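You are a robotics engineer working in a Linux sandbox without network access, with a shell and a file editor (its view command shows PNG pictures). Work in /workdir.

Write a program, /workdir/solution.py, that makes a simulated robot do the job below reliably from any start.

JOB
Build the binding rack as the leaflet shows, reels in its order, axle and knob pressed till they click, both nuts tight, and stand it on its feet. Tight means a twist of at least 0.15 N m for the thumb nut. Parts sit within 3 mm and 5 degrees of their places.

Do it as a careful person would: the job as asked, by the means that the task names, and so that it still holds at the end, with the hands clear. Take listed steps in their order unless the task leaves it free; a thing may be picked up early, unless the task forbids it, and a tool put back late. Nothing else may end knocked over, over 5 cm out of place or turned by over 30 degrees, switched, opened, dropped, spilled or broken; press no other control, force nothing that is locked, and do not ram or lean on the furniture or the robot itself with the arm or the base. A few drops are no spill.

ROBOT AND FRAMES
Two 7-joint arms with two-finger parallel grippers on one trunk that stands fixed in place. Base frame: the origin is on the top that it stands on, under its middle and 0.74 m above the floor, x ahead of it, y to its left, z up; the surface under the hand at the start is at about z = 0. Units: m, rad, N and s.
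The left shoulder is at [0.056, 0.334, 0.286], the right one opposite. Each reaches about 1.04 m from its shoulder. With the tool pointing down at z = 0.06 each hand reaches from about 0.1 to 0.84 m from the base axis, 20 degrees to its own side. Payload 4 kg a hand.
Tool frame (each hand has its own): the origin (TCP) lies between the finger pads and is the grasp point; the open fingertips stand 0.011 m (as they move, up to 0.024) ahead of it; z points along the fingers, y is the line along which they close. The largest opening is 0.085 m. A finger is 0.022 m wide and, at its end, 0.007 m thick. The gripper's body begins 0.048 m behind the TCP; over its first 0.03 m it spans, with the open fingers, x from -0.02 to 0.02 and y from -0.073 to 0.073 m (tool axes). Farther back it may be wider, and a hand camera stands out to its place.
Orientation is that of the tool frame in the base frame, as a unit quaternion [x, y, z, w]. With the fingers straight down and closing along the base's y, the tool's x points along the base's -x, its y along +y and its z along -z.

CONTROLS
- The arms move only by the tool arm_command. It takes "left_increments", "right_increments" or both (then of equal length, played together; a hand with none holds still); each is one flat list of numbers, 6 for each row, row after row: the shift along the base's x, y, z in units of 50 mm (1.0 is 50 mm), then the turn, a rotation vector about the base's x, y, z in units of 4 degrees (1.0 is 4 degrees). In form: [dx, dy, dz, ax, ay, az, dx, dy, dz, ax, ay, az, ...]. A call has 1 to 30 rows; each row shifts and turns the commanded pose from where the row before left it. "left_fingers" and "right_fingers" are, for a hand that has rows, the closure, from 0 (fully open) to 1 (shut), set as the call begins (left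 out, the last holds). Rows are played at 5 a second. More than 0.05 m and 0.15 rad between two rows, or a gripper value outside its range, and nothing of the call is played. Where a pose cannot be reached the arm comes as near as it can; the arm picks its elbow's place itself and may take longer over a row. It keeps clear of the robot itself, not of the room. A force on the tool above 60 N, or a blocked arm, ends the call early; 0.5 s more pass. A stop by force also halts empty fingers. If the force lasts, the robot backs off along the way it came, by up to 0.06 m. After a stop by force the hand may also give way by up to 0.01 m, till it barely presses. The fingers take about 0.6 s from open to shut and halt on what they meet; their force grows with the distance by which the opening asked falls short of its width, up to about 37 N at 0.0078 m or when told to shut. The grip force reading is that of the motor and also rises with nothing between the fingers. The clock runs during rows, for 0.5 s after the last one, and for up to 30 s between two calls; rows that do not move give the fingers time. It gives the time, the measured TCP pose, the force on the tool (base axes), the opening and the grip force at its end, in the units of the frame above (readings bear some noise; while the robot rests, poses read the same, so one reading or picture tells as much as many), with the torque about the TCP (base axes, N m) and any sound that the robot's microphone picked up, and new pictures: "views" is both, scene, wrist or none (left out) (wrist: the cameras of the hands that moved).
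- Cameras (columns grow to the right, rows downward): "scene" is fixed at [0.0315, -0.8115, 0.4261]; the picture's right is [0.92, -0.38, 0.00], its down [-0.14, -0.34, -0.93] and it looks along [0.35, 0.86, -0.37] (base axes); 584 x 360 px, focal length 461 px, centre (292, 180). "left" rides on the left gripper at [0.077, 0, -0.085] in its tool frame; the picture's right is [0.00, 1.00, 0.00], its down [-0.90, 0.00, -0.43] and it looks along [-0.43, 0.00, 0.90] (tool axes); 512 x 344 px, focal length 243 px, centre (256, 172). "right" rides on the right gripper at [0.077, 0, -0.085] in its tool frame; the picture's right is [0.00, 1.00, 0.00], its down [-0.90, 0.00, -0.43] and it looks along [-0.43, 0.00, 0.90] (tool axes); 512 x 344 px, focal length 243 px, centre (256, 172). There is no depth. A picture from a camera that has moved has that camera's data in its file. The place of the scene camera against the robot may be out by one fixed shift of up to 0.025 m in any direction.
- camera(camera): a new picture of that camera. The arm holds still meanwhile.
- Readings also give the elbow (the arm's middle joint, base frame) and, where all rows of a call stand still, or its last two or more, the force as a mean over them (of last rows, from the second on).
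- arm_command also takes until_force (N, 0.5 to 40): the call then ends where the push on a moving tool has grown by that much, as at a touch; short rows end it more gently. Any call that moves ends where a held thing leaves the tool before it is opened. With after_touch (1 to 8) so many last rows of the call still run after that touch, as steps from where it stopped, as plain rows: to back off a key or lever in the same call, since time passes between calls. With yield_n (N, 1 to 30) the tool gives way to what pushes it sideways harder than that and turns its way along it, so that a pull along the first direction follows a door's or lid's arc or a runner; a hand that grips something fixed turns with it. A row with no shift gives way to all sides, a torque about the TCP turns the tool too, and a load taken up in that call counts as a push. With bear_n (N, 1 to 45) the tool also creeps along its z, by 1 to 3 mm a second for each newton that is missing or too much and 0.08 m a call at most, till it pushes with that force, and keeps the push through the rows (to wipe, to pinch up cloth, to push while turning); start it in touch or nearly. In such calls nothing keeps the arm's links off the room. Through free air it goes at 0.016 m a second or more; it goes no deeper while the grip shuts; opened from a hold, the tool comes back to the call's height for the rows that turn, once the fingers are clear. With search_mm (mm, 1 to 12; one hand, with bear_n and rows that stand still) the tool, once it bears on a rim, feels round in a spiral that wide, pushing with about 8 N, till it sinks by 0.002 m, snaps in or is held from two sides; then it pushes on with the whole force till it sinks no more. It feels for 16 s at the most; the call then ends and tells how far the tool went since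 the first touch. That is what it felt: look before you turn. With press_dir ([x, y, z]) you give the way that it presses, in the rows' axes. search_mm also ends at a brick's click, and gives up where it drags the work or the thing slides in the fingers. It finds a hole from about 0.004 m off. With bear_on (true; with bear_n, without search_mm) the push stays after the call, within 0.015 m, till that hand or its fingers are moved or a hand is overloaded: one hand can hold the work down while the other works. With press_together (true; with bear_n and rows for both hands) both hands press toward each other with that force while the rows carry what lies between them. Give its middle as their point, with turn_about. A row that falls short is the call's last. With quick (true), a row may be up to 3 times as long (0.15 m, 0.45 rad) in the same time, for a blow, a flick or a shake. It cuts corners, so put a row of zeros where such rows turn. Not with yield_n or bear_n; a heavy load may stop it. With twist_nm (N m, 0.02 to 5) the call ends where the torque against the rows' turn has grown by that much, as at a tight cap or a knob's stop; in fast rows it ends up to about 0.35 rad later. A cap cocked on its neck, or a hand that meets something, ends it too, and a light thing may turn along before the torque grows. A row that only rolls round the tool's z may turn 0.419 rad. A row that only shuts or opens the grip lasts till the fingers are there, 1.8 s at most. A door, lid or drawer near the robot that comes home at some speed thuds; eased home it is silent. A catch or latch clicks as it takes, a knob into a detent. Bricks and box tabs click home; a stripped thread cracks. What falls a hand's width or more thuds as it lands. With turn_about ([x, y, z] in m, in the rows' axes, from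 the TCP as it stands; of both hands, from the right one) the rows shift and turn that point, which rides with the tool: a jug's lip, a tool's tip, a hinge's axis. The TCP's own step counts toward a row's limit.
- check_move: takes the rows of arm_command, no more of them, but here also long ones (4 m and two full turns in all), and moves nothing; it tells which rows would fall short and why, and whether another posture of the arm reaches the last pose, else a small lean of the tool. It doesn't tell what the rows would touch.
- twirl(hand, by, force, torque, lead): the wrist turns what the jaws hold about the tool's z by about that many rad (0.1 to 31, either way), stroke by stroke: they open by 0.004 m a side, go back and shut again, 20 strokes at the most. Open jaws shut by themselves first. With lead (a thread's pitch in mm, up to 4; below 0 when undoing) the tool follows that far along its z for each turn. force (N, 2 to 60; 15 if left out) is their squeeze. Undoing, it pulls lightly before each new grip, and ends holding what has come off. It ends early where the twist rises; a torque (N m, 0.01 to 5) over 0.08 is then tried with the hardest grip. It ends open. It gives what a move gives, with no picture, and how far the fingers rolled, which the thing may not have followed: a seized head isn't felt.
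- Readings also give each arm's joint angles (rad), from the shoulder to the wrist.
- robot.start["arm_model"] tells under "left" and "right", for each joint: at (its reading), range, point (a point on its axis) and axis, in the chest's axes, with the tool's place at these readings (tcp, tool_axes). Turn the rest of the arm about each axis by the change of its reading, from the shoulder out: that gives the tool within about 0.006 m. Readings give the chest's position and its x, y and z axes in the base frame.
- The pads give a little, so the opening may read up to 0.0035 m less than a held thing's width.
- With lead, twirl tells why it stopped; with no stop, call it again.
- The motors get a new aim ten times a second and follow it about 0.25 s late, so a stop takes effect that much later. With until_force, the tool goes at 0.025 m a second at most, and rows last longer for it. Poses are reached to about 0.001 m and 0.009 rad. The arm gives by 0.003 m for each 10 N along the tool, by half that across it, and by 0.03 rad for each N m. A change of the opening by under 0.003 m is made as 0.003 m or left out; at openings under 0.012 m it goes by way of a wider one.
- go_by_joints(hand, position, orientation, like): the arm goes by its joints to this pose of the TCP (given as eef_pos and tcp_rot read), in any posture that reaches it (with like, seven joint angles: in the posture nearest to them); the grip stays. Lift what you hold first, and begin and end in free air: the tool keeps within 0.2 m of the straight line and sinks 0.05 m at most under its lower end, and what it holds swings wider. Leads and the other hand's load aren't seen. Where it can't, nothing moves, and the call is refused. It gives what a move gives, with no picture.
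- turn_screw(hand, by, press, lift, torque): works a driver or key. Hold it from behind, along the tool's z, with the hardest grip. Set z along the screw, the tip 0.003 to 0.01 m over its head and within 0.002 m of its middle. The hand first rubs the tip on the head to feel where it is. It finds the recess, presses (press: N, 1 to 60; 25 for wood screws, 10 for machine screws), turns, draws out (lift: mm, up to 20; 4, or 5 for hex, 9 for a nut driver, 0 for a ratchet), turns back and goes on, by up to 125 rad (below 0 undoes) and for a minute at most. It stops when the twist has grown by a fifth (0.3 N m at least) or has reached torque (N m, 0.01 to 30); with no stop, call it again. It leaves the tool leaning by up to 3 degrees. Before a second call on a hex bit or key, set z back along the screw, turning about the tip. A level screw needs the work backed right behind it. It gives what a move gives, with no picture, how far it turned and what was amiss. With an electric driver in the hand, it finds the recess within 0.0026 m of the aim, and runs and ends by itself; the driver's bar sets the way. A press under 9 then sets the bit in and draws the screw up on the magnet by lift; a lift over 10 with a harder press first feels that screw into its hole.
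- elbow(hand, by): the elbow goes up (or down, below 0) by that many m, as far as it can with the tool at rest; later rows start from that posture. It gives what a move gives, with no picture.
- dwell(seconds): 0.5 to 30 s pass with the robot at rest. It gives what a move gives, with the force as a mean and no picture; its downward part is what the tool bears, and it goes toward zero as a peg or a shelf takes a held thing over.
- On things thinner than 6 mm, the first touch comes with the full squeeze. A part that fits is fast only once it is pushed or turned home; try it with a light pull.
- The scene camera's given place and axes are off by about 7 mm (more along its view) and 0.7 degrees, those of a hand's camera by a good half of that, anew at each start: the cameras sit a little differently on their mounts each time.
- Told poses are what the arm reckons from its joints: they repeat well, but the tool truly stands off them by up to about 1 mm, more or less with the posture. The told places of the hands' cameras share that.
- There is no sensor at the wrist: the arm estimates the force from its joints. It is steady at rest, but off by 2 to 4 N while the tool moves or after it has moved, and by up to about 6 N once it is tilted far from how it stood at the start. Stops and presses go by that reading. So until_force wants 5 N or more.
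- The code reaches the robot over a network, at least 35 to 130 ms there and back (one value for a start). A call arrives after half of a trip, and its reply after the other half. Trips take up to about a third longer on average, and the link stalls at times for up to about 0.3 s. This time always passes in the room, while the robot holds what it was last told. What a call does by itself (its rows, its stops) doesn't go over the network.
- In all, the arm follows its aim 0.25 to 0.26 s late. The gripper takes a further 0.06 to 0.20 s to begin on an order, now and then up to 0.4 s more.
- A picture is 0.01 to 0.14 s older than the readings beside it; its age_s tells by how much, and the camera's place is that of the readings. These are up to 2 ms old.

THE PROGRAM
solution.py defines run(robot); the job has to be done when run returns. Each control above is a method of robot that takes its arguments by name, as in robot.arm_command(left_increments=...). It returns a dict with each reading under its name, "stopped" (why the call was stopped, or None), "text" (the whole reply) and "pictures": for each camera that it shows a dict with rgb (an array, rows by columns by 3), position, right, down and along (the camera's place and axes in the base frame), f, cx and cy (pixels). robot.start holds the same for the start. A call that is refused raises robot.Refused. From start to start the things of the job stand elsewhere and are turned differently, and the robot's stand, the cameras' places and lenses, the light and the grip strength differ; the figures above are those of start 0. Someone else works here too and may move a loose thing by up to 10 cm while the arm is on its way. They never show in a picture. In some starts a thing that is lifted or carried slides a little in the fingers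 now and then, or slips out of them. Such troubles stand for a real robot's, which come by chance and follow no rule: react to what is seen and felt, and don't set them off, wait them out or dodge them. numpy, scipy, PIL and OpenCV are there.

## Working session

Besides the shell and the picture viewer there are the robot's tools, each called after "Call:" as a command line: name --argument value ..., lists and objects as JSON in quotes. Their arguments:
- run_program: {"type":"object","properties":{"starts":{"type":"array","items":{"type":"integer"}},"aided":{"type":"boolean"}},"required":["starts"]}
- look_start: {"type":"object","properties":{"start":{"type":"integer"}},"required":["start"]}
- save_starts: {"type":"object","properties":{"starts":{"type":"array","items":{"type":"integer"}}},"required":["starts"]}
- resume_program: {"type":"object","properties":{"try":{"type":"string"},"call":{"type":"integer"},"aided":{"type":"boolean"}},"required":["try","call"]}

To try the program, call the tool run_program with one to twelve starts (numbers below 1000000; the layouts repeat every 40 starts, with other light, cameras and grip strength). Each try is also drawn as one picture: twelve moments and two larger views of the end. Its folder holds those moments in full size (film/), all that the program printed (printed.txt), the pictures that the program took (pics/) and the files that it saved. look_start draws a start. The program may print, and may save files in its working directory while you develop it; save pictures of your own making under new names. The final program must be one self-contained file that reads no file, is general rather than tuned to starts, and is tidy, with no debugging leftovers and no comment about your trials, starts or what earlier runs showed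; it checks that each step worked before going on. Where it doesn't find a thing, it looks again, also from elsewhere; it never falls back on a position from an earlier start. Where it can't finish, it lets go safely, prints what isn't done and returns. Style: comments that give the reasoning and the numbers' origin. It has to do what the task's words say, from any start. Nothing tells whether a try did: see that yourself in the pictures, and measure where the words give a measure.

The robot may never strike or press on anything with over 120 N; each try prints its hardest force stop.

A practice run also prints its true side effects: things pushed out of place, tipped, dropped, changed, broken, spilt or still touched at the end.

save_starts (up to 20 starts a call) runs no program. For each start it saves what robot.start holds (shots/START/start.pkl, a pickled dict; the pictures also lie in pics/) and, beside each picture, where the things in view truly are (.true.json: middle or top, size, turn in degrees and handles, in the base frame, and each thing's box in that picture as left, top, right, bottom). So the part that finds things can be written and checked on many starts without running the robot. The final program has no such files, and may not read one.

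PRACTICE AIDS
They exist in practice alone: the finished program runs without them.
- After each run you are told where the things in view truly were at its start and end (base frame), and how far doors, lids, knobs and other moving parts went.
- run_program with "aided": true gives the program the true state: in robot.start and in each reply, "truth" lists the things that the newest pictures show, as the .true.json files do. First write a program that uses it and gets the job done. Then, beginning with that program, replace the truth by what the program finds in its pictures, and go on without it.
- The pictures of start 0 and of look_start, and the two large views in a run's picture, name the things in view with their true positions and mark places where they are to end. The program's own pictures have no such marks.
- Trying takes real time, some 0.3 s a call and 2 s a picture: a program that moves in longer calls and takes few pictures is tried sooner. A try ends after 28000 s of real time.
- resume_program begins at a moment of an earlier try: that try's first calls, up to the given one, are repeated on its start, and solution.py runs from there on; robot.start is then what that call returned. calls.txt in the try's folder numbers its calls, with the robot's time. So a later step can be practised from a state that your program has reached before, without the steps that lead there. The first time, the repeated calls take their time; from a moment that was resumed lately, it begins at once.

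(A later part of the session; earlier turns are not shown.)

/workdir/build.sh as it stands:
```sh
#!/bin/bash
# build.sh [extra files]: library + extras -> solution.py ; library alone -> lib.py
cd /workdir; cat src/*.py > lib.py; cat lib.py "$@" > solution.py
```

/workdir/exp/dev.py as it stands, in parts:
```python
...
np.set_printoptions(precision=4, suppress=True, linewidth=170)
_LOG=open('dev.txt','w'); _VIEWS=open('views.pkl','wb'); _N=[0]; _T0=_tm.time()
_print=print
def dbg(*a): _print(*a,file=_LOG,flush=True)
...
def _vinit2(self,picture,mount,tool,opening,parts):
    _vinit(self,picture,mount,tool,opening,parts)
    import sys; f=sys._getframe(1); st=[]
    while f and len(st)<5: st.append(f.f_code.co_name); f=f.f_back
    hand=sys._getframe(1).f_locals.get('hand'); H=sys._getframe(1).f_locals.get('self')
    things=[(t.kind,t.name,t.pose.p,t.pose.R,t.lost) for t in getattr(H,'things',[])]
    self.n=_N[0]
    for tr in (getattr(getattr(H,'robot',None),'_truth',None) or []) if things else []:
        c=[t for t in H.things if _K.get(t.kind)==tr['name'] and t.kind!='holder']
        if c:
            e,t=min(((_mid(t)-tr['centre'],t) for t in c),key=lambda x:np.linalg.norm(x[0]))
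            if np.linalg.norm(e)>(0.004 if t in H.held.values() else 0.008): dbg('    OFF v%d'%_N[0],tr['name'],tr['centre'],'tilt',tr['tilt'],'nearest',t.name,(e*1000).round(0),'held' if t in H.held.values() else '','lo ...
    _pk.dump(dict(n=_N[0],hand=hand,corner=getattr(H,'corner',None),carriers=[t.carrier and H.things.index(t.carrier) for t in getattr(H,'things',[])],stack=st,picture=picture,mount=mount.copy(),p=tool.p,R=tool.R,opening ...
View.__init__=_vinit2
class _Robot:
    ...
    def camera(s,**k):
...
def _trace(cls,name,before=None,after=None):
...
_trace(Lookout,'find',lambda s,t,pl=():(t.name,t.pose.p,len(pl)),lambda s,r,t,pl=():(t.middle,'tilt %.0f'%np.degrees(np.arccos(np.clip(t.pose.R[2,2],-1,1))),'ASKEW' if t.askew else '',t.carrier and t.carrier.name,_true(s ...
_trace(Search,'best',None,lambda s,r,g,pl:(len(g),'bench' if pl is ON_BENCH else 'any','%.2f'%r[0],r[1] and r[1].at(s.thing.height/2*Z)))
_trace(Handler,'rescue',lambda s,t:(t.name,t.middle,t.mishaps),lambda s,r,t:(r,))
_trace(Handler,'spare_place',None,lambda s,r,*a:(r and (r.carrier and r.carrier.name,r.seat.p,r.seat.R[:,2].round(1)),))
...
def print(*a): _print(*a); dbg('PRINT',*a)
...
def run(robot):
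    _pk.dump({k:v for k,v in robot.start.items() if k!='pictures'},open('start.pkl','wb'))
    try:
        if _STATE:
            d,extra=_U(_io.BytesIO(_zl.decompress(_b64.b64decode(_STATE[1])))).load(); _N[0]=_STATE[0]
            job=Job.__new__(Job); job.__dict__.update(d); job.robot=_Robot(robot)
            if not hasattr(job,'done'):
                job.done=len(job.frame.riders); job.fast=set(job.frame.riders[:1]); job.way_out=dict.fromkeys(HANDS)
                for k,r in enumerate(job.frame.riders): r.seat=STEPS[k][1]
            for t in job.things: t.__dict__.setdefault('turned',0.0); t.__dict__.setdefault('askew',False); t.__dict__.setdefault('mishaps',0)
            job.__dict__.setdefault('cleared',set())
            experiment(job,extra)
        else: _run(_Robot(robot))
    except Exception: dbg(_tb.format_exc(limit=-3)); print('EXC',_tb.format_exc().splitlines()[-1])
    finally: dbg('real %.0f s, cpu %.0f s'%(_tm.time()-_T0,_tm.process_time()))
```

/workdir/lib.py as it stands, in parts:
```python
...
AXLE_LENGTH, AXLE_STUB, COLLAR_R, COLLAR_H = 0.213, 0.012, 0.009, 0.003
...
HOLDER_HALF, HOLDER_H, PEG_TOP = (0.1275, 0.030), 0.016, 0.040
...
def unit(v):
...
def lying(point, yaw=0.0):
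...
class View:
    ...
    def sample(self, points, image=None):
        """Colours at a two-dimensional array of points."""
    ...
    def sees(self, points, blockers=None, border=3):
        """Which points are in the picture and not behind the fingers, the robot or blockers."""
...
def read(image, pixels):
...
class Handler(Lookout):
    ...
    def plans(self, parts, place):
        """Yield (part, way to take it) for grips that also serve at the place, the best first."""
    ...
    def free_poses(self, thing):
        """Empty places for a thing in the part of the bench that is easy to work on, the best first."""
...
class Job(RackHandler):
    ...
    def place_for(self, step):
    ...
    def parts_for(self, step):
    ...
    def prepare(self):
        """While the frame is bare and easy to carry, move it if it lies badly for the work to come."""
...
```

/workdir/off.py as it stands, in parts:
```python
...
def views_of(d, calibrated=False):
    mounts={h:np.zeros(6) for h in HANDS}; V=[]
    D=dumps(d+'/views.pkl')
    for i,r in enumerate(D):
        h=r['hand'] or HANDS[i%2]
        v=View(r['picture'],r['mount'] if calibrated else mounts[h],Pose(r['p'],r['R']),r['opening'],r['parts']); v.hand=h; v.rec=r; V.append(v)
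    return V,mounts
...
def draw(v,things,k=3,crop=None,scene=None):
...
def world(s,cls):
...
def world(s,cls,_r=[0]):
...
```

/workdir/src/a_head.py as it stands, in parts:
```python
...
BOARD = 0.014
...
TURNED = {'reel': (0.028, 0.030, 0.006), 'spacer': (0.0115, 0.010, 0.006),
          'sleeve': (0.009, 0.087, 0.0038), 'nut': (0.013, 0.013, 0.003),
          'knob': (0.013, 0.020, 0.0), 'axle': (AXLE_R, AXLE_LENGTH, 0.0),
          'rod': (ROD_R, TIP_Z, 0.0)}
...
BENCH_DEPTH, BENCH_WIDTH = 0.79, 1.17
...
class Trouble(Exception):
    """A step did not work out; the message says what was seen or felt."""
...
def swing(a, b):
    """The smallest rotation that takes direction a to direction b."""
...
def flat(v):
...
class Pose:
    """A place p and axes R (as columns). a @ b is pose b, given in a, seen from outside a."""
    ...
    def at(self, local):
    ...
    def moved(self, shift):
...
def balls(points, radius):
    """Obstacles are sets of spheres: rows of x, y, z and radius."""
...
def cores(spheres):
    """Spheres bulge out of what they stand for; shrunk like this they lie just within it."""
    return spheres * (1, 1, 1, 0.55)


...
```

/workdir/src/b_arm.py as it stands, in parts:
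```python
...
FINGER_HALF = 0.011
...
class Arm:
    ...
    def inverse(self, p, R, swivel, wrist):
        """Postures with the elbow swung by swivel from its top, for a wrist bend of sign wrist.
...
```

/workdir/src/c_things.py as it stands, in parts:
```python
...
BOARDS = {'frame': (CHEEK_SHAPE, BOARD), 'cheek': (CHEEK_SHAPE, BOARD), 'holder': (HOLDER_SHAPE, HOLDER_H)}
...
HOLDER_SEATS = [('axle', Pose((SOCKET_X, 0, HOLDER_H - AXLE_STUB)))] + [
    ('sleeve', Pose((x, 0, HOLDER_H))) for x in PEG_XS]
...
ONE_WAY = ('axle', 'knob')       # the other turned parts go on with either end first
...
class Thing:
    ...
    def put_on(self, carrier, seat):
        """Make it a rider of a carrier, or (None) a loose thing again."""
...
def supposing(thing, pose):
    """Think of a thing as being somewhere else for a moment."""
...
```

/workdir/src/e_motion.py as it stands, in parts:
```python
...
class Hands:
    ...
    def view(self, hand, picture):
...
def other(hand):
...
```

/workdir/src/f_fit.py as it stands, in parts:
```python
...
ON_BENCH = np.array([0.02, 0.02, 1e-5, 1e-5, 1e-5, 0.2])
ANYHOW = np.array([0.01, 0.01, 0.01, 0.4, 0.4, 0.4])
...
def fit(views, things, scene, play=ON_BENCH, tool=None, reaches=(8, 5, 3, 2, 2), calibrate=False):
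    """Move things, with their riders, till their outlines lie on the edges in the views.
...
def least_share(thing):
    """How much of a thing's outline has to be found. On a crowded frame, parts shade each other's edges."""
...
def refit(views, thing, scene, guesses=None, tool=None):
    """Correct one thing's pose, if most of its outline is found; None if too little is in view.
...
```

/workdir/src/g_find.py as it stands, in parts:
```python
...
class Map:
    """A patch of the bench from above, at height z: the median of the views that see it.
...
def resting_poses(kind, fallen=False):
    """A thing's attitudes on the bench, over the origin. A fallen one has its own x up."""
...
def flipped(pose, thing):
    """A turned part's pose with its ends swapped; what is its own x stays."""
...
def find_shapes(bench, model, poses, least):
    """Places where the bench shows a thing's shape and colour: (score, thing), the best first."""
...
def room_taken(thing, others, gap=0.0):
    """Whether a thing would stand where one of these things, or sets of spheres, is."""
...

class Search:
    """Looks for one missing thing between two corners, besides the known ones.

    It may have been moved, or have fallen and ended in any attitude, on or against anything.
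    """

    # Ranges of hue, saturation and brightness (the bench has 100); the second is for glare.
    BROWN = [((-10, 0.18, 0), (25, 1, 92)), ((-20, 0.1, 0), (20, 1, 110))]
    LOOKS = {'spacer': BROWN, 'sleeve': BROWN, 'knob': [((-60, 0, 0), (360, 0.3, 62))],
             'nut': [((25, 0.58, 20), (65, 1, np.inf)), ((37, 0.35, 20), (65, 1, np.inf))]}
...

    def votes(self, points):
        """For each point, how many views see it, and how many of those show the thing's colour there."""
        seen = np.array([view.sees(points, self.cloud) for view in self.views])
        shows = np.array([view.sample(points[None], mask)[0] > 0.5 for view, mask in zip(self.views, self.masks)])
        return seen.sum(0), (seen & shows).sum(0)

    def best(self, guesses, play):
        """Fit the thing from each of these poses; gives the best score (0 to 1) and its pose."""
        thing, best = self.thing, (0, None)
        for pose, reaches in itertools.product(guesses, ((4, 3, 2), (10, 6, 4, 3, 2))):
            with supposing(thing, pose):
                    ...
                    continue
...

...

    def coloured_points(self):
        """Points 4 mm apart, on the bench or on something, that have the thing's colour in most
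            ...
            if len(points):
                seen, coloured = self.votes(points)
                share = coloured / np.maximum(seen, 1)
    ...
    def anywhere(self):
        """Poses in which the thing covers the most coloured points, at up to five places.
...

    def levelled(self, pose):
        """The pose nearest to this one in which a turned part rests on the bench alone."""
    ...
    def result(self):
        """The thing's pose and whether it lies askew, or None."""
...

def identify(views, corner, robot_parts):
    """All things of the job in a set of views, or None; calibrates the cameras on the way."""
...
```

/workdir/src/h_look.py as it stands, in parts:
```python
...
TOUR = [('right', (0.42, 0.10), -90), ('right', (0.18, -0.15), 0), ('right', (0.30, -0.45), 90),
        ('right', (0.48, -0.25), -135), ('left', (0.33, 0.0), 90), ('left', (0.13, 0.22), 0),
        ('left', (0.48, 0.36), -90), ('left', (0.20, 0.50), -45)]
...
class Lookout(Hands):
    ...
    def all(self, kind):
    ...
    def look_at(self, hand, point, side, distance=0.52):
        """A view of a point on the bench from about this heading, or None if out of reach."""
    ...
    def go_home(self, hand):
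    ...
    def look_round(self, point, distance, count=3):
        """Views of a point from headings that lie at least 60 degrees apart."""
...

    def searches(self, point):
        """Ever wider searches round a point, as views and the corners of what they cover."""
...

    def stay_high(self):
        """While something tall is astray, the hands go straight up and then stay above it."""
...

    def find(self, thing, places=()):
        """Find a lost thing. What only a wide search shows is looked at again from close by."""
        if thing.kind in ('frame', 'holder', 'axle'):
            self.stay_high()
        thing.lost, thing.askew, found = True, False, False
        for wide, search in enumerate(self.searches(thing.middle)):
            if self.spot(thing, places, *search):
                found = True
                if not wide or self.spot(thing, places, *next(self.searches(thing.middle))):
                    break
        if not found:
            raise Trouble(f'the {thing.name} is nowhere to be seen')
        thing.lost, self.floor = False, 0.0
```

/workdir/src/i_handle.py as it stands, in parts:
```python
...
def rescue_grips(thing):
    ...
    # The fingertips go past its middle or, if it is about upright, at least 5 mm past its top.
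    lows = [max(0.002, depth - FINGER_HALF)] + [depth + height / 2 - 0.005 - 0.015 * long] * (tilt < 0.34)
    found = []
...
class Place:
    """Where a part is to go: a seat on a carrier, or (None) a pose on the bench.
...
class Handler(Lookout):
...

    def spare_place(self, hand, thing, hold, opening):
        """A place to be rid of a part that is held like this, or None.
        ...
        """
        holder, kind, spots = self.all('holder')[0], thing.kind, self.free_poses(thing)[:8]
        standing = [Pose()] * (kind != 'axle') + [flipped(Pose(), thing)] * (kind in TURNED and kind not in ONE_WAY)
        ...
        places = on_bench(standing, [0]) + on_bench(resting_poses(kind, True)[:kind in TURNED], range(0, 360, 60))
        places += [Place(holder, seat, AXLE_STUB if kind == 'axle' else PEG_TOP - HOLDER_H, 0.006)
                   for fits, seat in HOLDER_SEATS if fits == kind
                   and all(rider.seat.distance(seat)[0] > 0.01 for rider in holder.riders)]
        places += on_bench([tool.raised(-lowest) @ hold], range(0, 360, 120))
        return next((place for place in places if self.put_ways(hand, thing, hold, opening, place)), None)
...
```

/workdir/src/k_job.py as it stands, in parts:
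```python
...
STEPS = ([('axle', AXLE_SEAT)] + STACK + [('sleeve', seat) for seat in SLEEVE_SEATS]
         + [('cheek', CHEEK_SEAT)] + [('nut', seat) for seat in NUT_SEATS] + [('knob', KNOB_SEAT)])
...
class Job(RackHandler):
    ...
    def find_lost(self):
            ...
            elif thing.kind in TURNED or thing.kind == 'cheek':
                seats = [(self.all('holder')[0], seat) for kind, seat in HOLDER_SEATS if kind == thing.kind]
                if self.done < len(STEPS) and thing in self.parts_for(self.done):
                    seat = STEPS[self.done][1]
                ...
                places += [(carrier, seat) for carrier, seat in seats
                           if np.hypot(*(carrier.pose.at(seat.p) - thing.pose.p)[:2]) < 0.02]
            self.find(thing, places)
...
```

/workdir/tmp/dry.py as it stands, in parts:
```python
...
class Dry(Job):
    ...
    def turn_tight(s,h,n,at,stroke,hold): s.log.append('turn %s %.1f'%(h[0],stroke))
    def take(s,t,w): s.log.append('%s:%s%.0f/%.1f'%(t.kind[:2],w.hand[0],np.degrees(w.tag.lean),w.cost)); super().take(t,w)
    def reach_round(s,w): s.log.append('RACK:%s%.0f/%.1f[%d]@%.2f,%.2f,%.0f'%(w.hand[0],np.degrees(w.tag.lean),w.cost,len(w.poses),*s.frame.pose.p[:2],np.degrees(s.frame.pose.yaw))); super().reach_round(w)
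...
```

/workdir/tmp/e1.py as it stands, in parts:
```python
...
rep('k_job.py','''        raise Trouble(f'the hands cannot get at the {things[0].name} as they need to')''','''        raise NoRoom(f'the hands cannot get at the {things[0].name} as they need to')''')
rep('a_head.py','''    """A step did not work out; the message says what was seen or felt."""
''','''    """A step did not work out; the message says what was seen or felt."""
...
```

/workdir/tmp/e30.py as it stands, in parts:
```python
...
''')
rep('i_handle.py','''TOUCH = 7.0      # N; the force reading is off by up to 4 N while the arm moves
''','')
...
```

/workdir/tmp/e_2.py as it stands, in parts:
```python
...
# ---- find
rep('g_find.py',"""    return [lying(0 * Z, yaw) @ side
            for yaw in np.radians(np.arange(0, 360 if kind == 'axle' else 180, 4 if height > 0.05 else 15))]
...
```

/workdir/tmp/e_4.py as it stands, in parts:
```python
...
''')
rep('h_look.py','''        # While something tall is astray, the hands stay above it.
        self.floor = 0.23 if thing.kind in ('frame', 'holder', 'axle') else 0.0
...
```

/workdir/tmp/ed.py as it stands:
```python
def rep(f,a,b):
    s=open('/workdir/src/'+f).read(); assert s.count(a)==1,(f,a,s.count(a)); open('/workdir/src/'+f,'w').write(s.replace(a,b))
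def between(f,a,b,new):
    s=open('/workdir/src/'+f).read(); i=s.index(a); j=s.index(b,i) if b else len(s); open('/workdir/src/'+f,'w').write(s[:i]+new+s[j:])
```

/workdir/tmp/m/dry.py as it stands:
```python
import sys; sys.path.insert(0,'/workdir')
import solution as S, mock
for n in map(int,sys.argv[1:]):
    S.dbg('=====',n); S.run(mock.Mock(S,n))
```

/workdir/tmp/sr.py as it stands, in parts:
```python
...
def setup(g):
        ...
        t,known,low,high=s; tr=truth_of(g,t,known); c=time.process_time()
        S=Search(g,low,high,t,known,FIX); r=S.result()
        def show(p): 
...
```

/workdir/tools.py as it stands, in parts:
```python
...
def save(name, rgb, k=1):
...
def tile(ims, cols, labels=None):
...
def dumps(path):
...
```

```bash
cd /workdir/tmp && python - <<'EOF'
from ed import *
rep('i_handle.py','''lows = [max(0.002, depth - FINGER_HALF)] + [depth + height / 2 - 0.005 - 0.015 * long] * (tilt < 0.34)''',
'''lows = [max(0.002, depth - FINGER_HALF), depth + height / 2 - 0.005 - 0.015 * long][:2 if tilt < 0.34 else 1]''')
EOF
cd ..; ./build.sh; ./py tmp/u3.py
```

```text
2 spacer [-0.0309 -0.0836  0.0211] ('left', np.float64(2.7), np.float64(50.0), array([ 0.0092, -0.011 ,  0.0262])) [0. 0. 1.] cpu 1.6
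3 knob [0.1665 0.0129 0.0068] ('left', np.float64(1.23), np.float64(0.0), array([-0.008 ,  0.    ,  0.0263])) [0. 0. 1.] cpu 2.0
3 purple reel [ 0.0236 -0.0494  0.0295] ('left', np.float64(2.26), np.float64(50.0), array([-0.    , -0.015 ,  0.0254])) [0. 0. 1.] cpu 1.9
4 nut [0.0624 0.2316 0.0254] ('left', np.float64(1.34), np.float64(18.0), array([-0.0119,  0.0021,  0.0285])) [0. 0. 1.] cpu 1.9
5 knob [ 0.0224 -0.0671  0.0257] ('right', np.float64(2.06), np.float64(50.0), array([ 0.0062, -0.0171,  0.026 ])) [0. 0. 1.] cpu 1.5
6 sleeve [ 0.0265 -0.061   0.0569] ('left', np.float64(3.08), np.float64(-65.0), array([ 0.0107, -0.0062,  0.0529])) [0. 0. 1.] cpu 1.8
9 nut [ 0.0235 -0.0612  0.0228] ('left', np.float64(2.9), np.float64(-65.0), array([-0.0055, -0.0151,  0.0222])) [0. 0. 1.] cpu 1.8
10 nut [ 0.0355 -0.0694  0.0261] ('right', np.float64(2.15), np.float64(50.0), array([-0.0025,  0.014 ,  0.026 ])) [0. 0. 1.] cpu 1.8
2 nut [-0.178  -0.0306  0.0142] ('left', np.float64(1.43), np.float64(0.0), array([-0.    ,  0.    ,  0.0263])) [0. 0. 1.] cpu 2.3
7 knob [-0.0397 -0.0385  0.0097] ('left', np.float64(2.38), np.float64(18.0), array([ 0.0036, -0.0021,  0.0415])) [0. 0. 1.] cpu 2.7
12 knob [ 0.1882 -0.3628  0.013 ] None None cpu 0.7
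```

```bash
cd /workdir; ./py tmp/sr.py runs/025_start4 runs/025_start6 runs/025_start9 runs/025_start14 runs/028_start8 2>&1 | tail -30; python dsum.py 028 | cut -c1-260 | head -120; ls runs/028_start2 | head; ls runs/028_start2/pics | head -5;  ls runs/028_start2/pics | wc -l
```

```text
025_start4 v254 spacer true [0.498, 0.211, 0.011] tilt 90 -> [1. 0. 0.] tilt 90  cpu 0.5
025_start4 v312 purple reel true [0.319, -0.173, 0.015] tilt 0 -> [ 0. -1.  0.] tilt 0  cpu 0.3
028_start8 v55 sleeve true [0.407, 0.15, 0.009] tilt 90 -> [-1.  0. -0.] tilt 90  cpu 0.8
===== 028_start0
c0 nut@22 over spacer  F52(0 z6 e-1/None) OK nut
c1 sleeve@89 over spacer  F123(0 z44 e0/0) OK sleeve
c2 purple reel@158 over frame  F193(0A z30 e1/0) R F232(0 z15 e0/0)+ OK purple reel
c3 sleeve@259 over frame  F293(180A z58 e1/0) R F339(0 z44 e0/0)+ OK sleeve
c4 spacer@371 over nut  F405(0 z5 e1/0) OK spacer
c5 sleeve@433 over frame  F465(180A z58 e0/0) R F507(0 z44 e0/0)+ OK sleeve
c6 spacer@539  FAILED spacer the spacer is no longer where it was
c7 sleeve@543 over frame  F572(90 z9 e1/90) M {594 the left hand fell short of its goal} OK sleeve
c8 purple reel@630 over red reel  F659(1A z17 e-1/None) R F694(0 z15 e1/180)+ OK purple reel
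c9 sleeve@723 over frame  F758(90 z9 e1/90) M R F797(90 z9 e1/90)+ {816 no free way leads to the place for the sleeve} F840(0 z44 e0/0) OK sleeve
c10 spacer@872 over frame  F904(124A z20 e271/0) R- M R- M R- M R- {964 the frame has been moved} R- M R- {981 the frame is no longer where it was} F991(0 z7 e13/9) R- M R- {991 the hands cannot get at the spacer as they nee} FAILED spacer that did not get bet
c11 spacer@991 over purple reel  F1023(2A z6 e1/0) R F1060(0 z5 e1/0)+ OK spacer
c12 axle@1087 over cheek  F1118(94A z15 e3/94) R F1156(90 z7 e1/91)+ M R F1195(90 z7 e1/91)+ M R F1230(90 z7 e1/91)+ M R F1267(90 z7 e1/91)+ M R F1302(90 z7 e1/91)+ {1302 cannot be taken} M R F1338(90 z7 e1/91)+ M R F1377(90 z7 e1/91)+ M R F1412(90 z7 e2/91)+ 
===== 028_start1
c0 knob@22 over yellow reel  F51(0 z10 e-1/None) OK knob
c1 sleeve@78 over purple reel  F111(90 z9 e0/90) M OK sleeve
c2 cheek@170  no plan
c3 spacer@170 over frame  F199(0 z5 e0/0) OK spacer
c4 knob@226 over frame  F256(0 z10 e-1/None) OK knob
c5 cheek@285  no plan
c6 nut@285 over spacer  F312(0 z6 e-1/None) OK nut
c7 teal reel@339 over knob  F369(0 z15 e0/0) {391 the teal reel does not come to rest in its pla} F409(0 z15 e0/0) OK teal reel
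c8 purple reel@443  FAILED purple reel the fingers did not close on the pur
c9 axle@462 over spacer  F499(90 z7 e3/91) M R F548(90 z7 e2/91)+ {600 the axle does not come to rest in its place} F623(90 z7 e2/91) {630 the axle is no longer where it was} F641(90 z7 e2/91) {696 the axle does not come to rest in its place} {720 the right ar
===== 028_start2
c0 spacer@22 over spacer  F53(0 z5 e0/0) OK spacer
c1 cheek@83 over spacer  F116(0 z7 e1/0) OK cheek
c2 sleeve@149 over spacer  F184(0 z44 e1/0) OK sleeve
c3 sleeve@215 over frame  F243(90 z9 e0/90) M OK sleeve
c4 knob@302 over purple reel  F333(0 z10 e-1/None) OK knob
c5 nut@366 over purple reel  F399(30A z41 e-1/None) R F448(0 z6 e-1/None)+ OK nut
c6 nut@483 over spacer  F516(90 z13 e-1/None) M OK nut
c7 spacer@573 over frame  F601(0 z5 e0/0) OK spacer
c8 nut@634 over frame  F664(30A z14 e-1/None) R {679 the fingers did not close on the nut} F690(56A z20 e-1/None) R {704 the fingers did not close on the nut} F715(39A z19 e-1/None) R- M R- M {747 the spacer is no longer where it was} F758(0 z5 e1/0) R- M R- {
c9 spacer@758 over frame  F789(4A z18 e0/0) R F831(0 z5 e2/0)+ OK spacer
c10 sleeve@860 over frame  F890(0 z44 e1/180) OK sleeve
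c11 axle@922 over holder  F951(90 z7 e111/91) M R- M R- {971 the hands cannot get at the axle as they need } F981(90 z7 e111/91) M R- {981 the hands cannot get at the axle as they need } FAILED axle that did not get better with more tries
c12 spacer@981 over frame  F1010(15A z21 e2/0) R- M R- M R- M R- M R- {1113 cannot be taken} R- M R- M R- {1140 the hands cannot get at the spacer as they nee} FAILED spacer that did not get better with more tries | real 2580 s, cpu 436 s
===== 028_start3
 {71 the spacer slipped out of the left hand} F81(0 z5 e0/0)
c0 sleeve@147 over knob  F177(0 z44 e0/0) OK sleeve
c2 nut@208 over teal reel  F237(0 z6 e-1/None) OK nut
c3 sleeve@264 over purple reel  F295(0 z44 e0/0) OK sleeve
c4 knob@326 over frame  F359(4A z7 e-1/None) R {380 the left hand fell short of its goal} F414(9A z6 e-1/None) R- M R- M R- M R- M R- {527 cannot be taken} R- M R- M R- M R- {582 the spacer is no longer where it was} F593(55A z17 e141/0) R- R- M R- {593 the ha
c6 spacer@593 over frame  F629(0 z5 e1/0) OK spacer
c7 purple reel@661 over frame  F692(1A z30 e1/0) R- M R- M R- M R- {757 the spacer is no longer where it was} F768(108A z50 e28/0) R- R {782 the fingers did not close on the spacer} F793(38A z11 e1/141) R- R- M R- M {826 the hands cannot get at the purple reel
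===== 028_start4
c0 nut@116 over holder  F142(27A z25 e-1/None) R- M R- M {172 the hands cannot get at the nut as they need t} F181(28A z28 e-1/None) R- M R- {181 the hands cannot get at the nut as they need t} FAILED nut that did not get better with more tries
c1 sleeve@181 over frame  F210(77A z18 e0/102) R- M R- M R- M R- M R- {300 the nut is no longer where it was} F314(0 z6 e-1/None) R- M R- M R- M R- M R- {397 the hands cannot get at the sleeve as they nee} FAILED sleeve that did not get better with more tries
c2 purple reel@397 over yellow reel  F422(0 z15 e-1/None) OK purple reel
c3 nut@454 over frame  F488(0 z6 e-1/None) OK nut
c4 teal reel@518 over frame  F559(16A z23 e0/17) R F598(0 z15 e1/0)+ OK teal reel
c5 sleeve@625 over cheek  F660(90 z9 e1/90) M R- M R F730(0 z44 e1/180)+ OK sleeve
c6 sleeve@762 over frame  F811(106A z20 e1/104) R- M R- M R- M R- M R- {919 cannot be taken} R- M R- {919 the hands cannot get at the sleeve as they nee} FAILED sleeve that did not get better with more tries
c7 nut@919 over yellow reel  F945(29A z12 e-1/None) R F993(0 z6 e-1/None)+ OK nut
c8 spacer@1020 over spacer  F1051(90 z12 e0/90) M R F1093(90 z12 e1/90)+ M R F1134(90 z12 e1/90)+ M R F1172(90 z12 e1/90)+ M R F1210(90 z12 e1/90)+ {1210 cannot be taken} M R F1248(90 z12 e0/90)+ M R F1286(90 z12 e1/90)+ M R F1326(90 z12 e0/90)+ M R F1368(90 z
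===== 028_start5
c0 spacer@23 over frame  F53(0 z5 e-1/None) M R F91(0 z5 e1/180)+ OK spacer
c1 knob@118 over frame  F156(4A z26 e-1/None) R- M R- M R- M R- M R- {276 cannot be taken} R- M R- M R- M R- M R- {390 cannot be taken} R- M R- M R- {418 the hands cannot get at the knob as they need } FAILED knob that did not get better with more tries
c2 sleeve@418 over spacer  F445(0 z44 e1/0) OK sleeve
c3 sleeve@478 over spacer  F505(90 z9 e0/90) {557 the sleeve does not come to rest in its place} {560 no free way leads to the place for the sleeve} F582(0 z44 e1/0) OK sleeve | real 2435 s, cpu 618 s
===== 028_start6
c0 purple reel@22 over frame  F52(0 z15 e1/0) OK purple reel
c1 sleeve@81 over frame  F113(1A z57 e1/0) R- M R- M R- M R- M R- {237 cannot be taken} R- M R- {248 the fingers did not close on the nut} F259(0 z6 e1/0) R- M R- M R- M R- {321 the hands cannot get at the sleeve as they nee} FAILED sleeve that did not get bet
c2 spacer@321 over nut  F350(0 z5 e0/0) OK spacer
c3 spacer@377 over frame  F409(0 z5 e0/0) OK spacer
c4 axle@436 over frame  F487(90 z7 e200/94) M R- M R- M R- {534 the spacer is no longer where it was} F545(0 z5 e1/0) M R- {545 the hands cannot get at the axle as they need } FAILED axle that did not get better with more tries
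c5 spacer@545 over teal reel  F576(90 z12 e0/90) M R F615(90 z12 e0/90)+ M R F650(90 z12 e1/90)+ M R F685(90 z12 e1/90)+ M R F724(90 z12 e1/90)+ {724 cannot be taken} M R F759(90 z12 e0/90)+ M R F794(90 z12 e0/90)+ M R F829(90 z12 e0/90)+ M R F864(90 z12 e0/90
===== 028_start7
c0 red reel@22 over frame  F51(90 z28 e1/90) OK red reel
c1 nut@82 over red reel  F117(0 z6 e-1/None) M R F155(28A z11 e-1/None)+ OK nut
c2 cheek@187 over nut  F217(0 z7 e1/0) OK cheek
c3 knob@244 over frame  F277(1A z24 e-1/None) R F315(0 z10 e-1/None)+ OK knob
c4 sleeve@342 over spacer  F419(0 z44 e375/0) M R- M R- M R- {485 the hands cannot get at the sleeve as they nee} F553(6A z48 e105/0) R- M R- M R- M R- M R- {679 cannot be taken} FAILED sleeve that did not get better with more tries
c5 knob@679 over frame  F706(152A z10 e-1/None) R- M R- M R {750 the right hand fell short of its goal} {757 no free way leads to the place for the knob} {757 there is no place to put the knob down} {757 there is no place to put the knob down} {757 there is no
===== 028_start8
c0 nut@22  FAILED nut the nut is no longer where it was
c1 sleeve@30 over frame  F60(90 z9 e0/90) M OK sleeve
c2 axle@121  FAILED axle the axle is no longer where it was | real 318 s, cpu 15 s
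===== 028_start9
c0 sleeve@117 over holder  F143(0 z44 e1/0) OK sleeve
c1 knob@171 over spacer  F202(0 z10 e-1/None) OK knob
c2 cheek@231 over knob  F268(0 z7 e0/0) OK cheek
c3 nut@298 over spacer  F333(0 z6 e-1/None) OK nut
c4 sleeve@360 over frame  F390(90 z9 e1/90) OK sleeve
c5 nut@418 over frame  F453(22A z23 e-1/None) R- M R- M R- M R- M R- {562 cannot be taken} R- M R- M R- {586 the hands cannot get at the nut as they need t} FAILED nut that did not get better with more tries
c6 spacer@586 over holder  F614(0 z5 e0/0) OK spacer
c7 purple reel@642 over knob  F671(90 z28 e1/90) M R F711(90 z28 e1/90)+ OK purple reel
c8 spacer@743 over frame  F775(90 z12 e0/90) M R F817(90 z12 e1/90)+ M R F854(90 z12 e1/90)+ M R F890(90 z12 e1/90)+ M R F929(90 z12 e1/90)+ {929 cannot be taken} M R F965(90 z12 e1/90)+ M R F1009(90 z12 e1/90)+ M R F1044(90 z12 e1/90)+ M R F1080(90 z12 e1/90)
===== 028_start10
c0 teal reel@132 over frame  F181(0 z15 e1/0) OK teal reel
c1 sleeve@211 over frame  F245(0 z44 e1/0) OK sleeve
c2 nut@282 over frame  F317(29A z26 e-1/None) R- M R- M R- M {398 the nut is no longer where it was} F413(41A z24 e-1/None) R- M {435 the nut is no longer where it was} F451(33A z25 e-1/None) R- M R- M R- M R- M R- {574 cannot be taken} R- M R- {574 the hands 
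c3 sleeve@574 over frame  F610(0 z44 e1/0) OK sleeve
c4 purple reel@642 over spacer  F674(0 z15 e1/180) M R F715(0 z15 e1/180)+ OK purple reel
c5 purple reel@751 over spacer  F783(0 z15 e1/180) M R F827(0 z15 e1/180)+ OK purple reel
c6 teal reel@860 over frame  F888(0 z15 e-1/None) M OK teal reel | real 2436 s, cpu 395 s
===== 028_start12
c0 red reel@22 over frame  F53(0 z15 e0/0) OK red reel
c1 knob@82 over yellow reel  F133(153A z200 e-1/None) R {137 the knob is no longer where it was} F166(126A z13 e-1/None) R- M R- M R- M R- M R- {279 cannot be taken} R- M R- M R- M R- {332 the hands cannot get at the knob as they need } FAILED knob that did no
c3 spacer@332 over red reel  F362(90 z12 e0/90) M R F402(90 z12 e1/90)+ M R F437(90 z12 e1/90)+ M R F476(90 z12 e1/90)+ M R F511(90 z12 e1/90)+ {511 cannot be taken} M R F548(90 z12 e1/90)+ M R F583(90 z12 e1/90)+ M R F618(90 z12 e1/90)+ M R F653(90 z12 e1/90)
calls.txt
ck_1002.pkl
ck_1026.pkl
ck_1051.pkl
ck_1078.pkl
ck_108.pkl
ck_1102.pkl
ck_1127.pkl
ck_132.pkl
ck_173.pkl
0ls: cannot access 'runs/028_start2/pics': No such file or directory
ls: cannot access 'runs/028_start2/pics': No such file or directory
```

```bash
cd /workdir/tmp && cat > e31.py <<'EOF'
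from ed import *
rep('a_head.py','''    return spheres * (1, 1, 1, 0.55)
''','''    return balls(spheres[:, :3], np.maximum(0.55 * spheres[:, 3], spheres[:, 3] - 0.008))
''')
rep('g_find.py','''class Search:
''','''class Sighting:
    """Where a missing thing seems to be, with a score from 0 to 1."""

    def __init__(self, score, thing, askew):
        self.score, self.askew = score, askew
        self.carrier, self.seat, self.middle = thing.carrier, thing.seat, thing.middle

    def near(self, others, distance=0.015):
        return any(np.linalg.norm(self.middle - other.middle) < distance for other in others)


def distinct(sightings):
    """The best sighting at each place, the best first."""
    kept = []
    for sighting in sorted(sightings, key=lambda sighting: -sighting.score):
        if not sighting.near(kept):
            kept.append(sighting)
    return kept


class Search:
''')
between('g_find.py','    def best(self, guesses','    def coloured_points','''    def rate(self, play, reaches):
        """Fit the thing from where it is; gives how well its outline and colour show there, from 0 to 1."""
        count, score = fit(self.views, [self.thing], self.known + self.thing.riders, play, reaches=reaches)[0]
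        if self.masks:
            seen, coloured = self.votes(self.thing.balls()[:, :3])
            score *= 0.5 + min(coloured.sum() / max(seen.sum(), 1), 0.5)
        return score * min(count / 20, 1)

    def seated(self, carrier, seat):
        """A sighting for the thing on one of its seats."""
        thing, before = self.thing, (self.thing.carrier, self.thing.seat)
        thing.put_on(carrier, seat)
        refit(self.views, carrier, self.known)
        with supposing(thing, thing.pose):
            score = self.rate(ON_BENCH.clip(max=0.001), (3, 2))
        sighting = Sighting(score, thing, False)
        thing.put_on(*before)
        return sighting

    def loose(self, guesses, play):
        """Sightings, fitted from these poses, in which the thing could lie at rest."""
        thing, found, free = self.thing, [], play is ANYHOW
        for pose, reaches in itertools.product(guesses, ((4, 3, 2), (10, 6, 4, 3, 2))):
            with supposing(thing, pose):
                # With all that freedom, an outline has to fit clearly better to count.
                score = self.rate(play, reaches) - 0.1 * free
                lowest = (cores(thing.balls()) @ (0, 0, 1, -1)).min()
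                if lowest > -0.002 and not room_taken(thing, [cores(self.cloud)], -0.004):
                    propless = free and not room_taken(thing, [self.cloud], 0.004)
                    found.append(Sighting(score - 0.15 * propless, thing, free or lowest > 0.009))
        return found

    def ground(self, points, below):
        """The height of what lies under each of some points, of all that is lower than below."""
        cloud = self.cloud[self.cloud[:, 2] < below]
        under = np.linalg.norm(points[:, None, :2] - cloud[:, :2], axis=2) < cloud[:, 3]
        return (under * (cloud[:, 2] + cloud[:, 3] - 0.0015)).max(1, initial=0)

    def on_bench(self):
        """Poses, upright or fallen, in which the bench shows about the thing's shape."""
        thing, poses = self.thing, []
        bench = Map(self.views, self.low, self.high, min(TURNED.get(thing.kind, [BOARD])[0], 0.015), self.known)
        for fallen in {'axle': [True]}.get(thing.kind, [False] + [True] * (thing.kind in TURNED)):
            poses += [found.pose for _, found in find_shapes(bench, thing, resting_poses(thing.kind, fallen), 0.25)][:5]
        # Its shape does not tell its ends apart; its outline does.
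        return poses + [flipped(pose, thing) for pose in poses if thing.kind in ONE_WAY]

    def propped(self, pose):
        """A level pose of a long part, tilted to rest as low as it can on what it lies across."""
        half, axis = self.thing.height / 2, pose.R[:, 2]
        middle, along, slopes = pose.at(half * Z), np.linspace(-half, half, 41), np.linspace(-0.4, 0.4, 161)
        lifts = (self.ground(middle + np.outer(along, axis), 0.03) - np.outer(slopes, along)).max(1)
        return Pose(middle + lifts.min() * Z, swing(axis, axis + slopes[lifts.argmin()] * Z)) @ pose.moved(-middle)

''')
between('g_find.py','    def levelled(self','def identify','''    def levelled(self, sighting):
        """The upright and the fallen pose nearest to a sighting, on the bench or on what is under it."""
        kind, axis, middle = self.thing.kind, sighting.seat.R[:, 2], sighting.middle
        poses = []
        for fallen in (False, True):
            rests = resting_poses(kind, fallen)
            rest = max(rests + [flipped(rest, self.thing) for rest in rests], key=lambda rest: rest.R[:, 2] @ axis)
            poses += [rest.moved(flat(middle) + z * Z) for z in {0, *self.ground(middle[None], middle[2] - 0.008)}]
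        return poses

    def sightings(self, places):
        """Where the thing may be, the best first. places are likely ones, as (carrier or None, seat)."""
        thing = self.thing
        seated = [self.seated(*place) for place in places if place[0]]
        guesses = [seat for carrier, seat in places if not carrier] + self.on_bench()
        found = self.loose(guesses, ON_BENCH)
        if all(sighting.score < 0.85 for sighting in seated + found) and thing.kind not in ('frame', 'holder'):
            guesses += [self.propped(pose) for pose in guesses if thing.height > 0.05 and abs(pose.R[2, 2]) < 0.5]
            free = distinct(self.loose(guesses + (self.anywhere() if self.masks else []), ANYHOW))[:3]
            found += free + self.loose([pose for one in free if thing.kind in TURNED for pose in self.levelled(one)], ON_BENCH)
        # What seems to lie loose right at one of the seats does sit there.
        for sighting in found:
            if sighting.near(seated, 0.006):
                nearest = min(seated, key=lambda one: np.linalg.norm(one.middle - sighting.middle))
                nearest.score = max(nearest.score, sighting.score)
        return [sighting for sighting in distinct(seated + found) if sighting.score > least_share(thing) - 0.1]


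''')
between('h_look.py','    def searches(self','    def stay_high','''    def searches(self, point, scopes):
        """Searches round a point, as views and the corners of what they cover.

        A scope is how far off the cameras stand and how far the search reaches, or None for the whole bench.
        """
        low, high = self.corner - (BENCH_DEPTH, BENCH_WIDTH), self.corner - 0.005
        for scope in scopes:
            if scope:
                distance, reach = scope
                views = self.look_round(np.append(point[:2].clip(low + 0.05, high - 0.05), point[2]), distance)
                yield views, (point[:2] - reach).clip(low, high - reach), (point[:2] + reach).clip(low + reach, high)
            else:
                views = []
                for hand, spot, side in TOUR:
                    hand = hand if self.held[hand] is None else other(hand)
                    self.go_home(other(hand))
                    views += filter(None, [self.look_at(hand, spot, np.radians(side), 0.46)])
                yield views, low, high

    def sightings(self, thing, places):
        """Yield sightings of a lost thing from ever wider searches.

        Shadows and corners can pass for a small part, so all but the clearest are rated anew from close by.
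        """
        def search(point, scopes, places):
            for views, low, high in self.searches(point, scopes):
                yield Search(views, low, high, thing, known, self.fixtures).sightings(places) if views else []

        known, seen = [t for t in self.things if not t.lost and t.carrier is not thing], []
        close = (0.34, 0.17) if thing.kind in (*BOARDS, 'axle') else (0.22, 0.09)
        last = np.append(thing.middle[:2], max([0.02] + [0.6 * seat.p[2] for carrier, seat in places if carrier]))
        for wide, sightings in enumerate(search(last, [(0.34, 0.17), (0.5, 0.4), None], places)):
            for far in sightings[:3]:
                if not wide and not far.askew and far.score > least_share(thing) + 0.33:
                    yield far
                elif not far.near(seen):
                    seen.append(far)
                    hints = [*places, (None, far.seat)] if not far.carrier and not far.askew else places
                    yield from next(search(far.middle, [close], hints))[:1]

''')
between('h_look.py','    def find(self',None,'''    def find(self, thing, places=()):
        """Find a lost thing: at one of these places (carrier, seat), or anywhere."""
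        if thing.kind in ('frame', 'holder', 'axle'):
            self.stay_high()
        thing.lost, found = True, []
        thing.put_on(None, thing.pose)
        for sighting in self.sightings(thing, places):
            found.append(sighting)
            if sighting.score > least_share(thing) + 0.17:
                break
        # Of doubtful sightings, those near its last place are likelier.
        best = max(found, key=lambda one: one.score - 0.2 * np.linalg.norm(flat(one.middle - thing.middle)), default=None)
        if not best or best.score < least_share(thing) - 0.05:
            raise Trouble(f'the {thing.name} is nowhere to be seen')
        thing.put_on(best.carrier, best.seat)
        thing.lost, thing.askew, self.floor = False, best.askew, 0.0


''')
EOF
python e31.py; cd ..; grep -n "support(" src/*.py | head -20; grep -n "riders\[" src/*.py
```

```text
src/g_find.py:169:def support(views, thing, scene):
src/g_find.py:399:        support(views, Thing('rod', cheek.pose @ Pose(rod)), [leaflet]) for rod in RODS))
src/g_find.py:404:        support(views, Thing(kind, pose @ seat), [leaflet]) for kind, seat in HOLDER_SEATS))
src/j_rack.py:121:        for grips, lift in [(TOP_GRIPS, 0.006)] if riders and riders[-1].kind == 'knob' else carries:
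src/k_job.py:30:        return [part for part in self.all(kind) if part.colour == colour and part not in self.frame.riders[:step]]
src/k_job.py:178:        part = self.frame.riders[self.done]
```

```bash
cd /workdir/tmp && cat > e32.py <<'EOF'
from ed import *
between('g_find.py','    def votes(self','    def rate(self','''    def votes(self, spheres):
        """For each sphere, how many views see its near side, and how many of those show the thing's colour there."""
        middles, radii = spheres[:, :3], spheres[:, 3:]
        seen = np.array([view.sees(middles + radii * unit(view.camera.p - middles), self.cloud) for view in self.views])
        shows = np.array([view.sample(middles[None], mask)[0] > 0.5 for view, mask in zip(self.views, self.masks)])
        return seen.sum(0), (seen & shows).sum(0)

''')
rep('g_find.py','self.votes(self.thing.balls()[:, :3])','self.votes(self.thing.balls())')
rep('g_find.py','self.votes(points)','self.votes(balls(points, 0))')
between('k_job.py','''                seats = [(self.all('holder')[0], seat)''','''                if self.done < len(STEPS) and thing in''','''                seats = [(place.carrier, place.seat) for place in self.holder_places(thing)]
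''')
rep('k_job.py','thing.pose.p)[:2]) < 0.02]','thing.pose.p)[:2]) < 0.1]')
rep('i_handle.py','''        places += [Place(holder, seat, AXLE_STUB if kind == 'axle' else PEG_TOP - HOLDER_H, 0.006)
                   for fits, seat in HOLDER_SEATS if fits == kind
                   and all(rider.seat.distance(seat)[0] > 0.01 for rider in holder.riders)]
        places += on_bench(''','''        places += self.holder_places(thing) + on_bench(''')
rep('i_handle.py','''        holder, kind, spots = self.all('holder')[0], thing.kind,''','''        kind, spots = thing.kind,''')
rep('i_handle.py','''    def spare_place(''','''    def holder_places(self, thing):
        """The empty places in the holder that would take this part."""
        holder = self.all('holder')[0]
        return [Place(holder, seat, AXLE_STUB if kind == 'axle' else PEG_TOP - HOLDER_H, 0.006)
                for kind, seat in HOLDER_SEATS
                if kind == thing.kind and all(rider.seat.distance(seat)[0] > 0.01 for rider in holder.riders)]

    def spare_place(''')
s=open('/workdir/exp/dev.py').read()
i=s.index("_trace(Search,'best'"); j=s.index('\n',i)
s=s[:i]+'''_SEARCH=open('searches.pkl','wb'); _sight=Search.sightings
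def _sight2(s,places):
    T=s.known+[s.thing]+s.thing.riders; c=_tm.process_time()
    _pk.dump(dict(views=[v.n for v in s.views],low=s.low,high=s.high,things=[(t.kind,t.colour,t.pose.p,t.pose.R,T.index(t.carrier) if t.carrier in T else None) for t in T],k=len(s.known),places=[(c_ and T.index(c_),p.p,p.R) for c_,p in places if c_ is None or c_ in T]),_SEARCH); _SEARCH.flush()
    r=_sight(s,places)
    dbg('    sightings v%d'%s.views[0].n,len(s.views),'size %.2f'%(s.high-s.low).max(),' | '.join('%.2f %s t%.0f%s%s'%(x.score,x.middle.round(3),np.degrees(np.arccos(np.clip(x.seat.R[2,2],-1,1))),' A'*bool(x.askew),' seat'*bool(x.carrier)) for x in r[:4]),'cpu %.0f'%(_tm.process_time()-c))
    return r
Search.sightings=_sight2'''+s[j:]
s=s.replace("_VIEWS=open('views.pkl','wb');","_NV=[0];")
s=s.replace("    _pk.dump(dict(n=_N[0],hand=hand","    _VIEWS=open('views_%02d.pkl'%(_NV[0]//50),'ab'); _NV[0]+=1\n    _pk.dump(dict(n=_N[0],hand=hand").replace("_VIEWS.flush()","_VIEWS.close()")
s=s.replace("t.__dict__.setdefault('mishaps',0)","t.__dict__.setdefault('mishaps',0); t.__dict__.setdefault('rescues',0)").replace("(t.name,t.middle,t.mishaps)","(t.name,t.middle,t.rescues)")
open('/workdir/exp/dev.py','w').write(s)
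s=open('/workdir/off.py').read()
s=s.replace("D=dumps(d+'/views.pkl')","D=[r for f in sorted(glob.glob(d+'/views*.pkl')) for r in dumps(f)]").replace("t.__dict__.setdefault('mishaps',0)","t.__dict__.setdefault('mishaps',0); t.__dict__.setdefault('rescues',0)")
open('/workdir/off.py','w').write(s)
s=open('/workdir/tmp/sr.py').read()
s=s.replace("r=S.result()","R=S.sightings([]); r=R and (R[0].seat,R[0].askew) or None; print([round(float(x.score),2) for x in R])")
open('/workdir/tmp/sr_old.py','w').write(s)
EOF
python e32.py; cd ..; ./build.sh; ./py tmp/sr_old.py runs/025_start4 runs/028_start8 runs/026_* runs/017* 2>&1 | tail -40
```

```text
[0.93]
025_start4 v254 spacer true [0.498, 0.211, 0.011] tilt 90 -> [1. 0. 0.] tilt 90  cpu 0.5
[0.98]
025_start4 v312 purple reel true [0.319, -0.173, 0.015] tilt 0 -> [ 0. -1.  0.] tilt 0  cpu 0.3
[1.0]
028_start8 v55 sleeve true [0.407, 0.15, 0.009] tilt 90 -> [-1.  0. -0.] tilt 90  cpu 1.1
[]
026_start7 v59 sleeve true [0.217, 0.105, 0.058] tilt 0 -> None  cpu 2.4
[]
026_start8 v89 sleeve true [0.332, 0.145, 0.058] tilt 0 -> None  cpu 2.6
[0.8]
026_start8 v220 nut true [0.249, 0.511, 0.007] tilt 0 -> [ 1. -0. -0.] tilt 0  cpu 3.0
[0.91]
026_start8 v245 nut true None tilt None -> [0.2352 0.4951 0.0065] tilt 0  cpu 0.5
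```

```bash
cd /workdir && cat > tmp/t6.py <<'EOF'
from sr_old import *
for d,n in (('026_start7',59),('026_start8',89)):
    g=next(g for g in searches('runs/'+d) if g[0].rec['n']==n); r=g[-1].rec
    print([(x[1],x[2]) for x in r['things'] if x[4]])
    t,known,low,high=setup(g); h=[k for k in known if k.kind=='holder']
    if not h: continue
    h=h[0]; pl=[(h,s) for k,s in HOLDER_SEATS if k=='sleeve' and all(np.linalg.norm(x.pose.p-h.pose.at(s.p))>0.01 for x in known)]
    print(len(pl),[(round(x.score,2),x.middle,x.carrier and 1) for x in Search(g,low,high,t,known,FIX).sightings(pl)])
EOF
./py tmp/t6.py
cat > tmp/t7.py <<'EOF'
from dry import *
for s in (0,3,7):
  for step in (0,1,2,9,10,13,15,17):
    J=world(s,Dry); J.log=[]; J.prepare()
    for k in range(step): J.parts_for(k)[0].put_on(J.frame,STEPS[k][1])
    J.done=step; t=J.parts_for(step)[0]; t.put_on(None,t.pose); spot=J.free_poses(t)[0]; out=''; c=time.process_time()
    for yaw in range(0,360,45):
        t.pose=spot@lying(0*Z,np.radians(yaw))@resting_poses(t.kind,True)[0]
        p=next(J.plans([t],J.place_for(step)),None); out+=' %s'%(p and '%s%.0f/%.1f'%(p[1].hand[0],np.degrees(p[1].tag.lean),p[1].cost))
    print(s,step,t.kind,out,'cpu %.0f'%(time.process_time()-c),flush=True)
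EOF
./py tmp/t7.py
```

```text
[('sleeve', array([0.2173, 0.1051, 0.1582]))]
1 []
[('sleeve', array([0.33  , 0.1443, 0.0603]))]
2 []
0 0 axle  None None None r48/0.9 None None None l48/1.6 cpu 1
0 1 spacer  None None r38/1.7 None None None r38/1.7 None cpu 7
0 2 reel  None None l48/1.5 None None None l48/1.5 None cpu 9
0 9 spacer  r38/1.6 None None r38/0.8 r38/1.6 None None r38/0.8 cpu 2
0 10 sleeve  r48/0.7 None None r38/0.8 r48/0.7 None None r38/0.8 cpu 4
0 13 sleeve  l48/1.1 None None r38/0.8 l48/1.1 None None r38/0.8 cpu 3
0 15 nut  r38/1.6 None None r38/0.8 r38/1.6 None None r38/0.8 cpu 2
0 17 knob  l38/2.4 None None r38/0.8 r38/1.6 None None r48/2.9 cpu 3
3 0 axle  None l48/2.8 l48/1.7 None l48/1.3 None None None cpu 1
3 1 spacer  l38/2.4 l48/1.6 l48/1.1 None l38/2.4 l48/1.6 l48/1.1 None cpu 4
3 2 reel  l38/1.8 l48/1.5 l48/1.1 None l38/1.8 l48/1.5 l48/1.1 None cpu 4
3 9 spacer  l48/0.9 l48/1.0 r38/1.4 r38/0.9 l48/0.9 l48/1.0 r38/1.4 r38/0.9 cpu 3
3 10 sleeve  l48/1.6 l48/1.5 r38/1.5 r38/1.1 l48/1.6 l48/1.5 r38/1.5 r38/1.1 cpu 4
3 13 sleeve  l48/1.6 l48/1.5 r38/1.5 r38/1.1 l48/1.6 l48/1.5 r38/1.5 r38/1.1 cpu 3
3 15 nut  l48/0.9 l48/1.0 r38/1.4 r38/0.9 l48/0.9 l48/1.0 r38/1.4 r38/0.9 cpu 3
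3 17 knob  l48/0.9 l48/1.0 r38/1.4 r38/0.9 r48/0.9 None None None cpu 3
7 0 axle  None None None None None None r48/2.0 None cpu 4
7 1 spacer  None None r38/1.6 None None None r38/1.6 None cpu 7
7 2 reel  l38/1.8 l48/1.9 r38/1.6 None l38/1.8 l48/1.9 r38/1.6 None cpu 6
7 9 spacer  r38/1.8 None None r38/1.1 r38/1.8 None None r38/1.1 cpu 3
7 10 sleeve  l48/1.3 None None r38/0.9 l48/1.3 None None r38/0.9 cpu 4
7 13 sleeve  r48/0.6 None None r38/0.9 r48/0.6 None None r38/0.9 cpu 3
7 15 nut  r38/1.8 None None r38/1.1 r38/1.8 None None r38/1.1 cpu 2
7 17 knob  l38/1.6 None r38/1.3 r48/1.1 None l48/2.9 None None cpu 3
```

```bash
cd /workdir && cat > tmp/t6.py <<'EOF'
from sr_old import *
ims=[]
for d,n in (('026_start7',59),('026_start8',89)):
    g=next(g for g in searches('runs/'+d) if g[0].rec['n']==n); r=g[-1].rec
    t,known,low,high=setup(g); h=[k for k in known if k.kind=='holder'][0]
    for x in known:
        if x.kind in('sleeve','axle') and np.linalg.norm(x.middle-h.middle)<0.17: x.put_on(h,h.pose.inverse()@x.pose)
    pl=[(h,s) for k,s in HOLDER_SEATS if k=='sleeve' and all(np.linalg.norm(x.pose.p-h.pose.at(s.p))>0.01 for x in known)]
    S=Search(g,low,high,t,known,FIX)
    for p in pl:
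        x=S.seated(*p); t.put_on(*p); print(x.score,x.middle,S.votes(t.balls()),fit(g,[t],known,ON_BENCH.clip(max=0.001),reaches=(3,2)))
        ims+=[draw(v,[t],1,scene=known+[t]) for v in g]; t.put_on(None,t.pose)
save('a',tile(ims,3))
EOF
./py tmp/t6.py
```

```text
0.0 [0.4308 0.2209 0.0595] (array([0, 0, 0, 0, 0, 0, 0, 0, 0, 0]), array([0, 0, 0, 0, 0, 0, 0, 0, 0, 0])) [(0, 0.0)]
0.06545454545454545 [0.3933 0.3726 0.0595] (array([1, 1, 1, 1, 1, 1, 1, 1, 1, 1]), array([0, 0, 1, 0, 0, 0, 0, 0, 0, 0])) [(np.int64(55), np.float64(0.10909090909090909))]
0.06043956043956045 [0.3773 0.3252 0.0595] (array([2, 2, 2, 2, 2, 2, 2, 2, 2, 2]), array([0, 0, 1, 0, 0, 0, 0, 0, 0, 0])) [(np.int64(91), np.float64(0.10989010989010989))]
```

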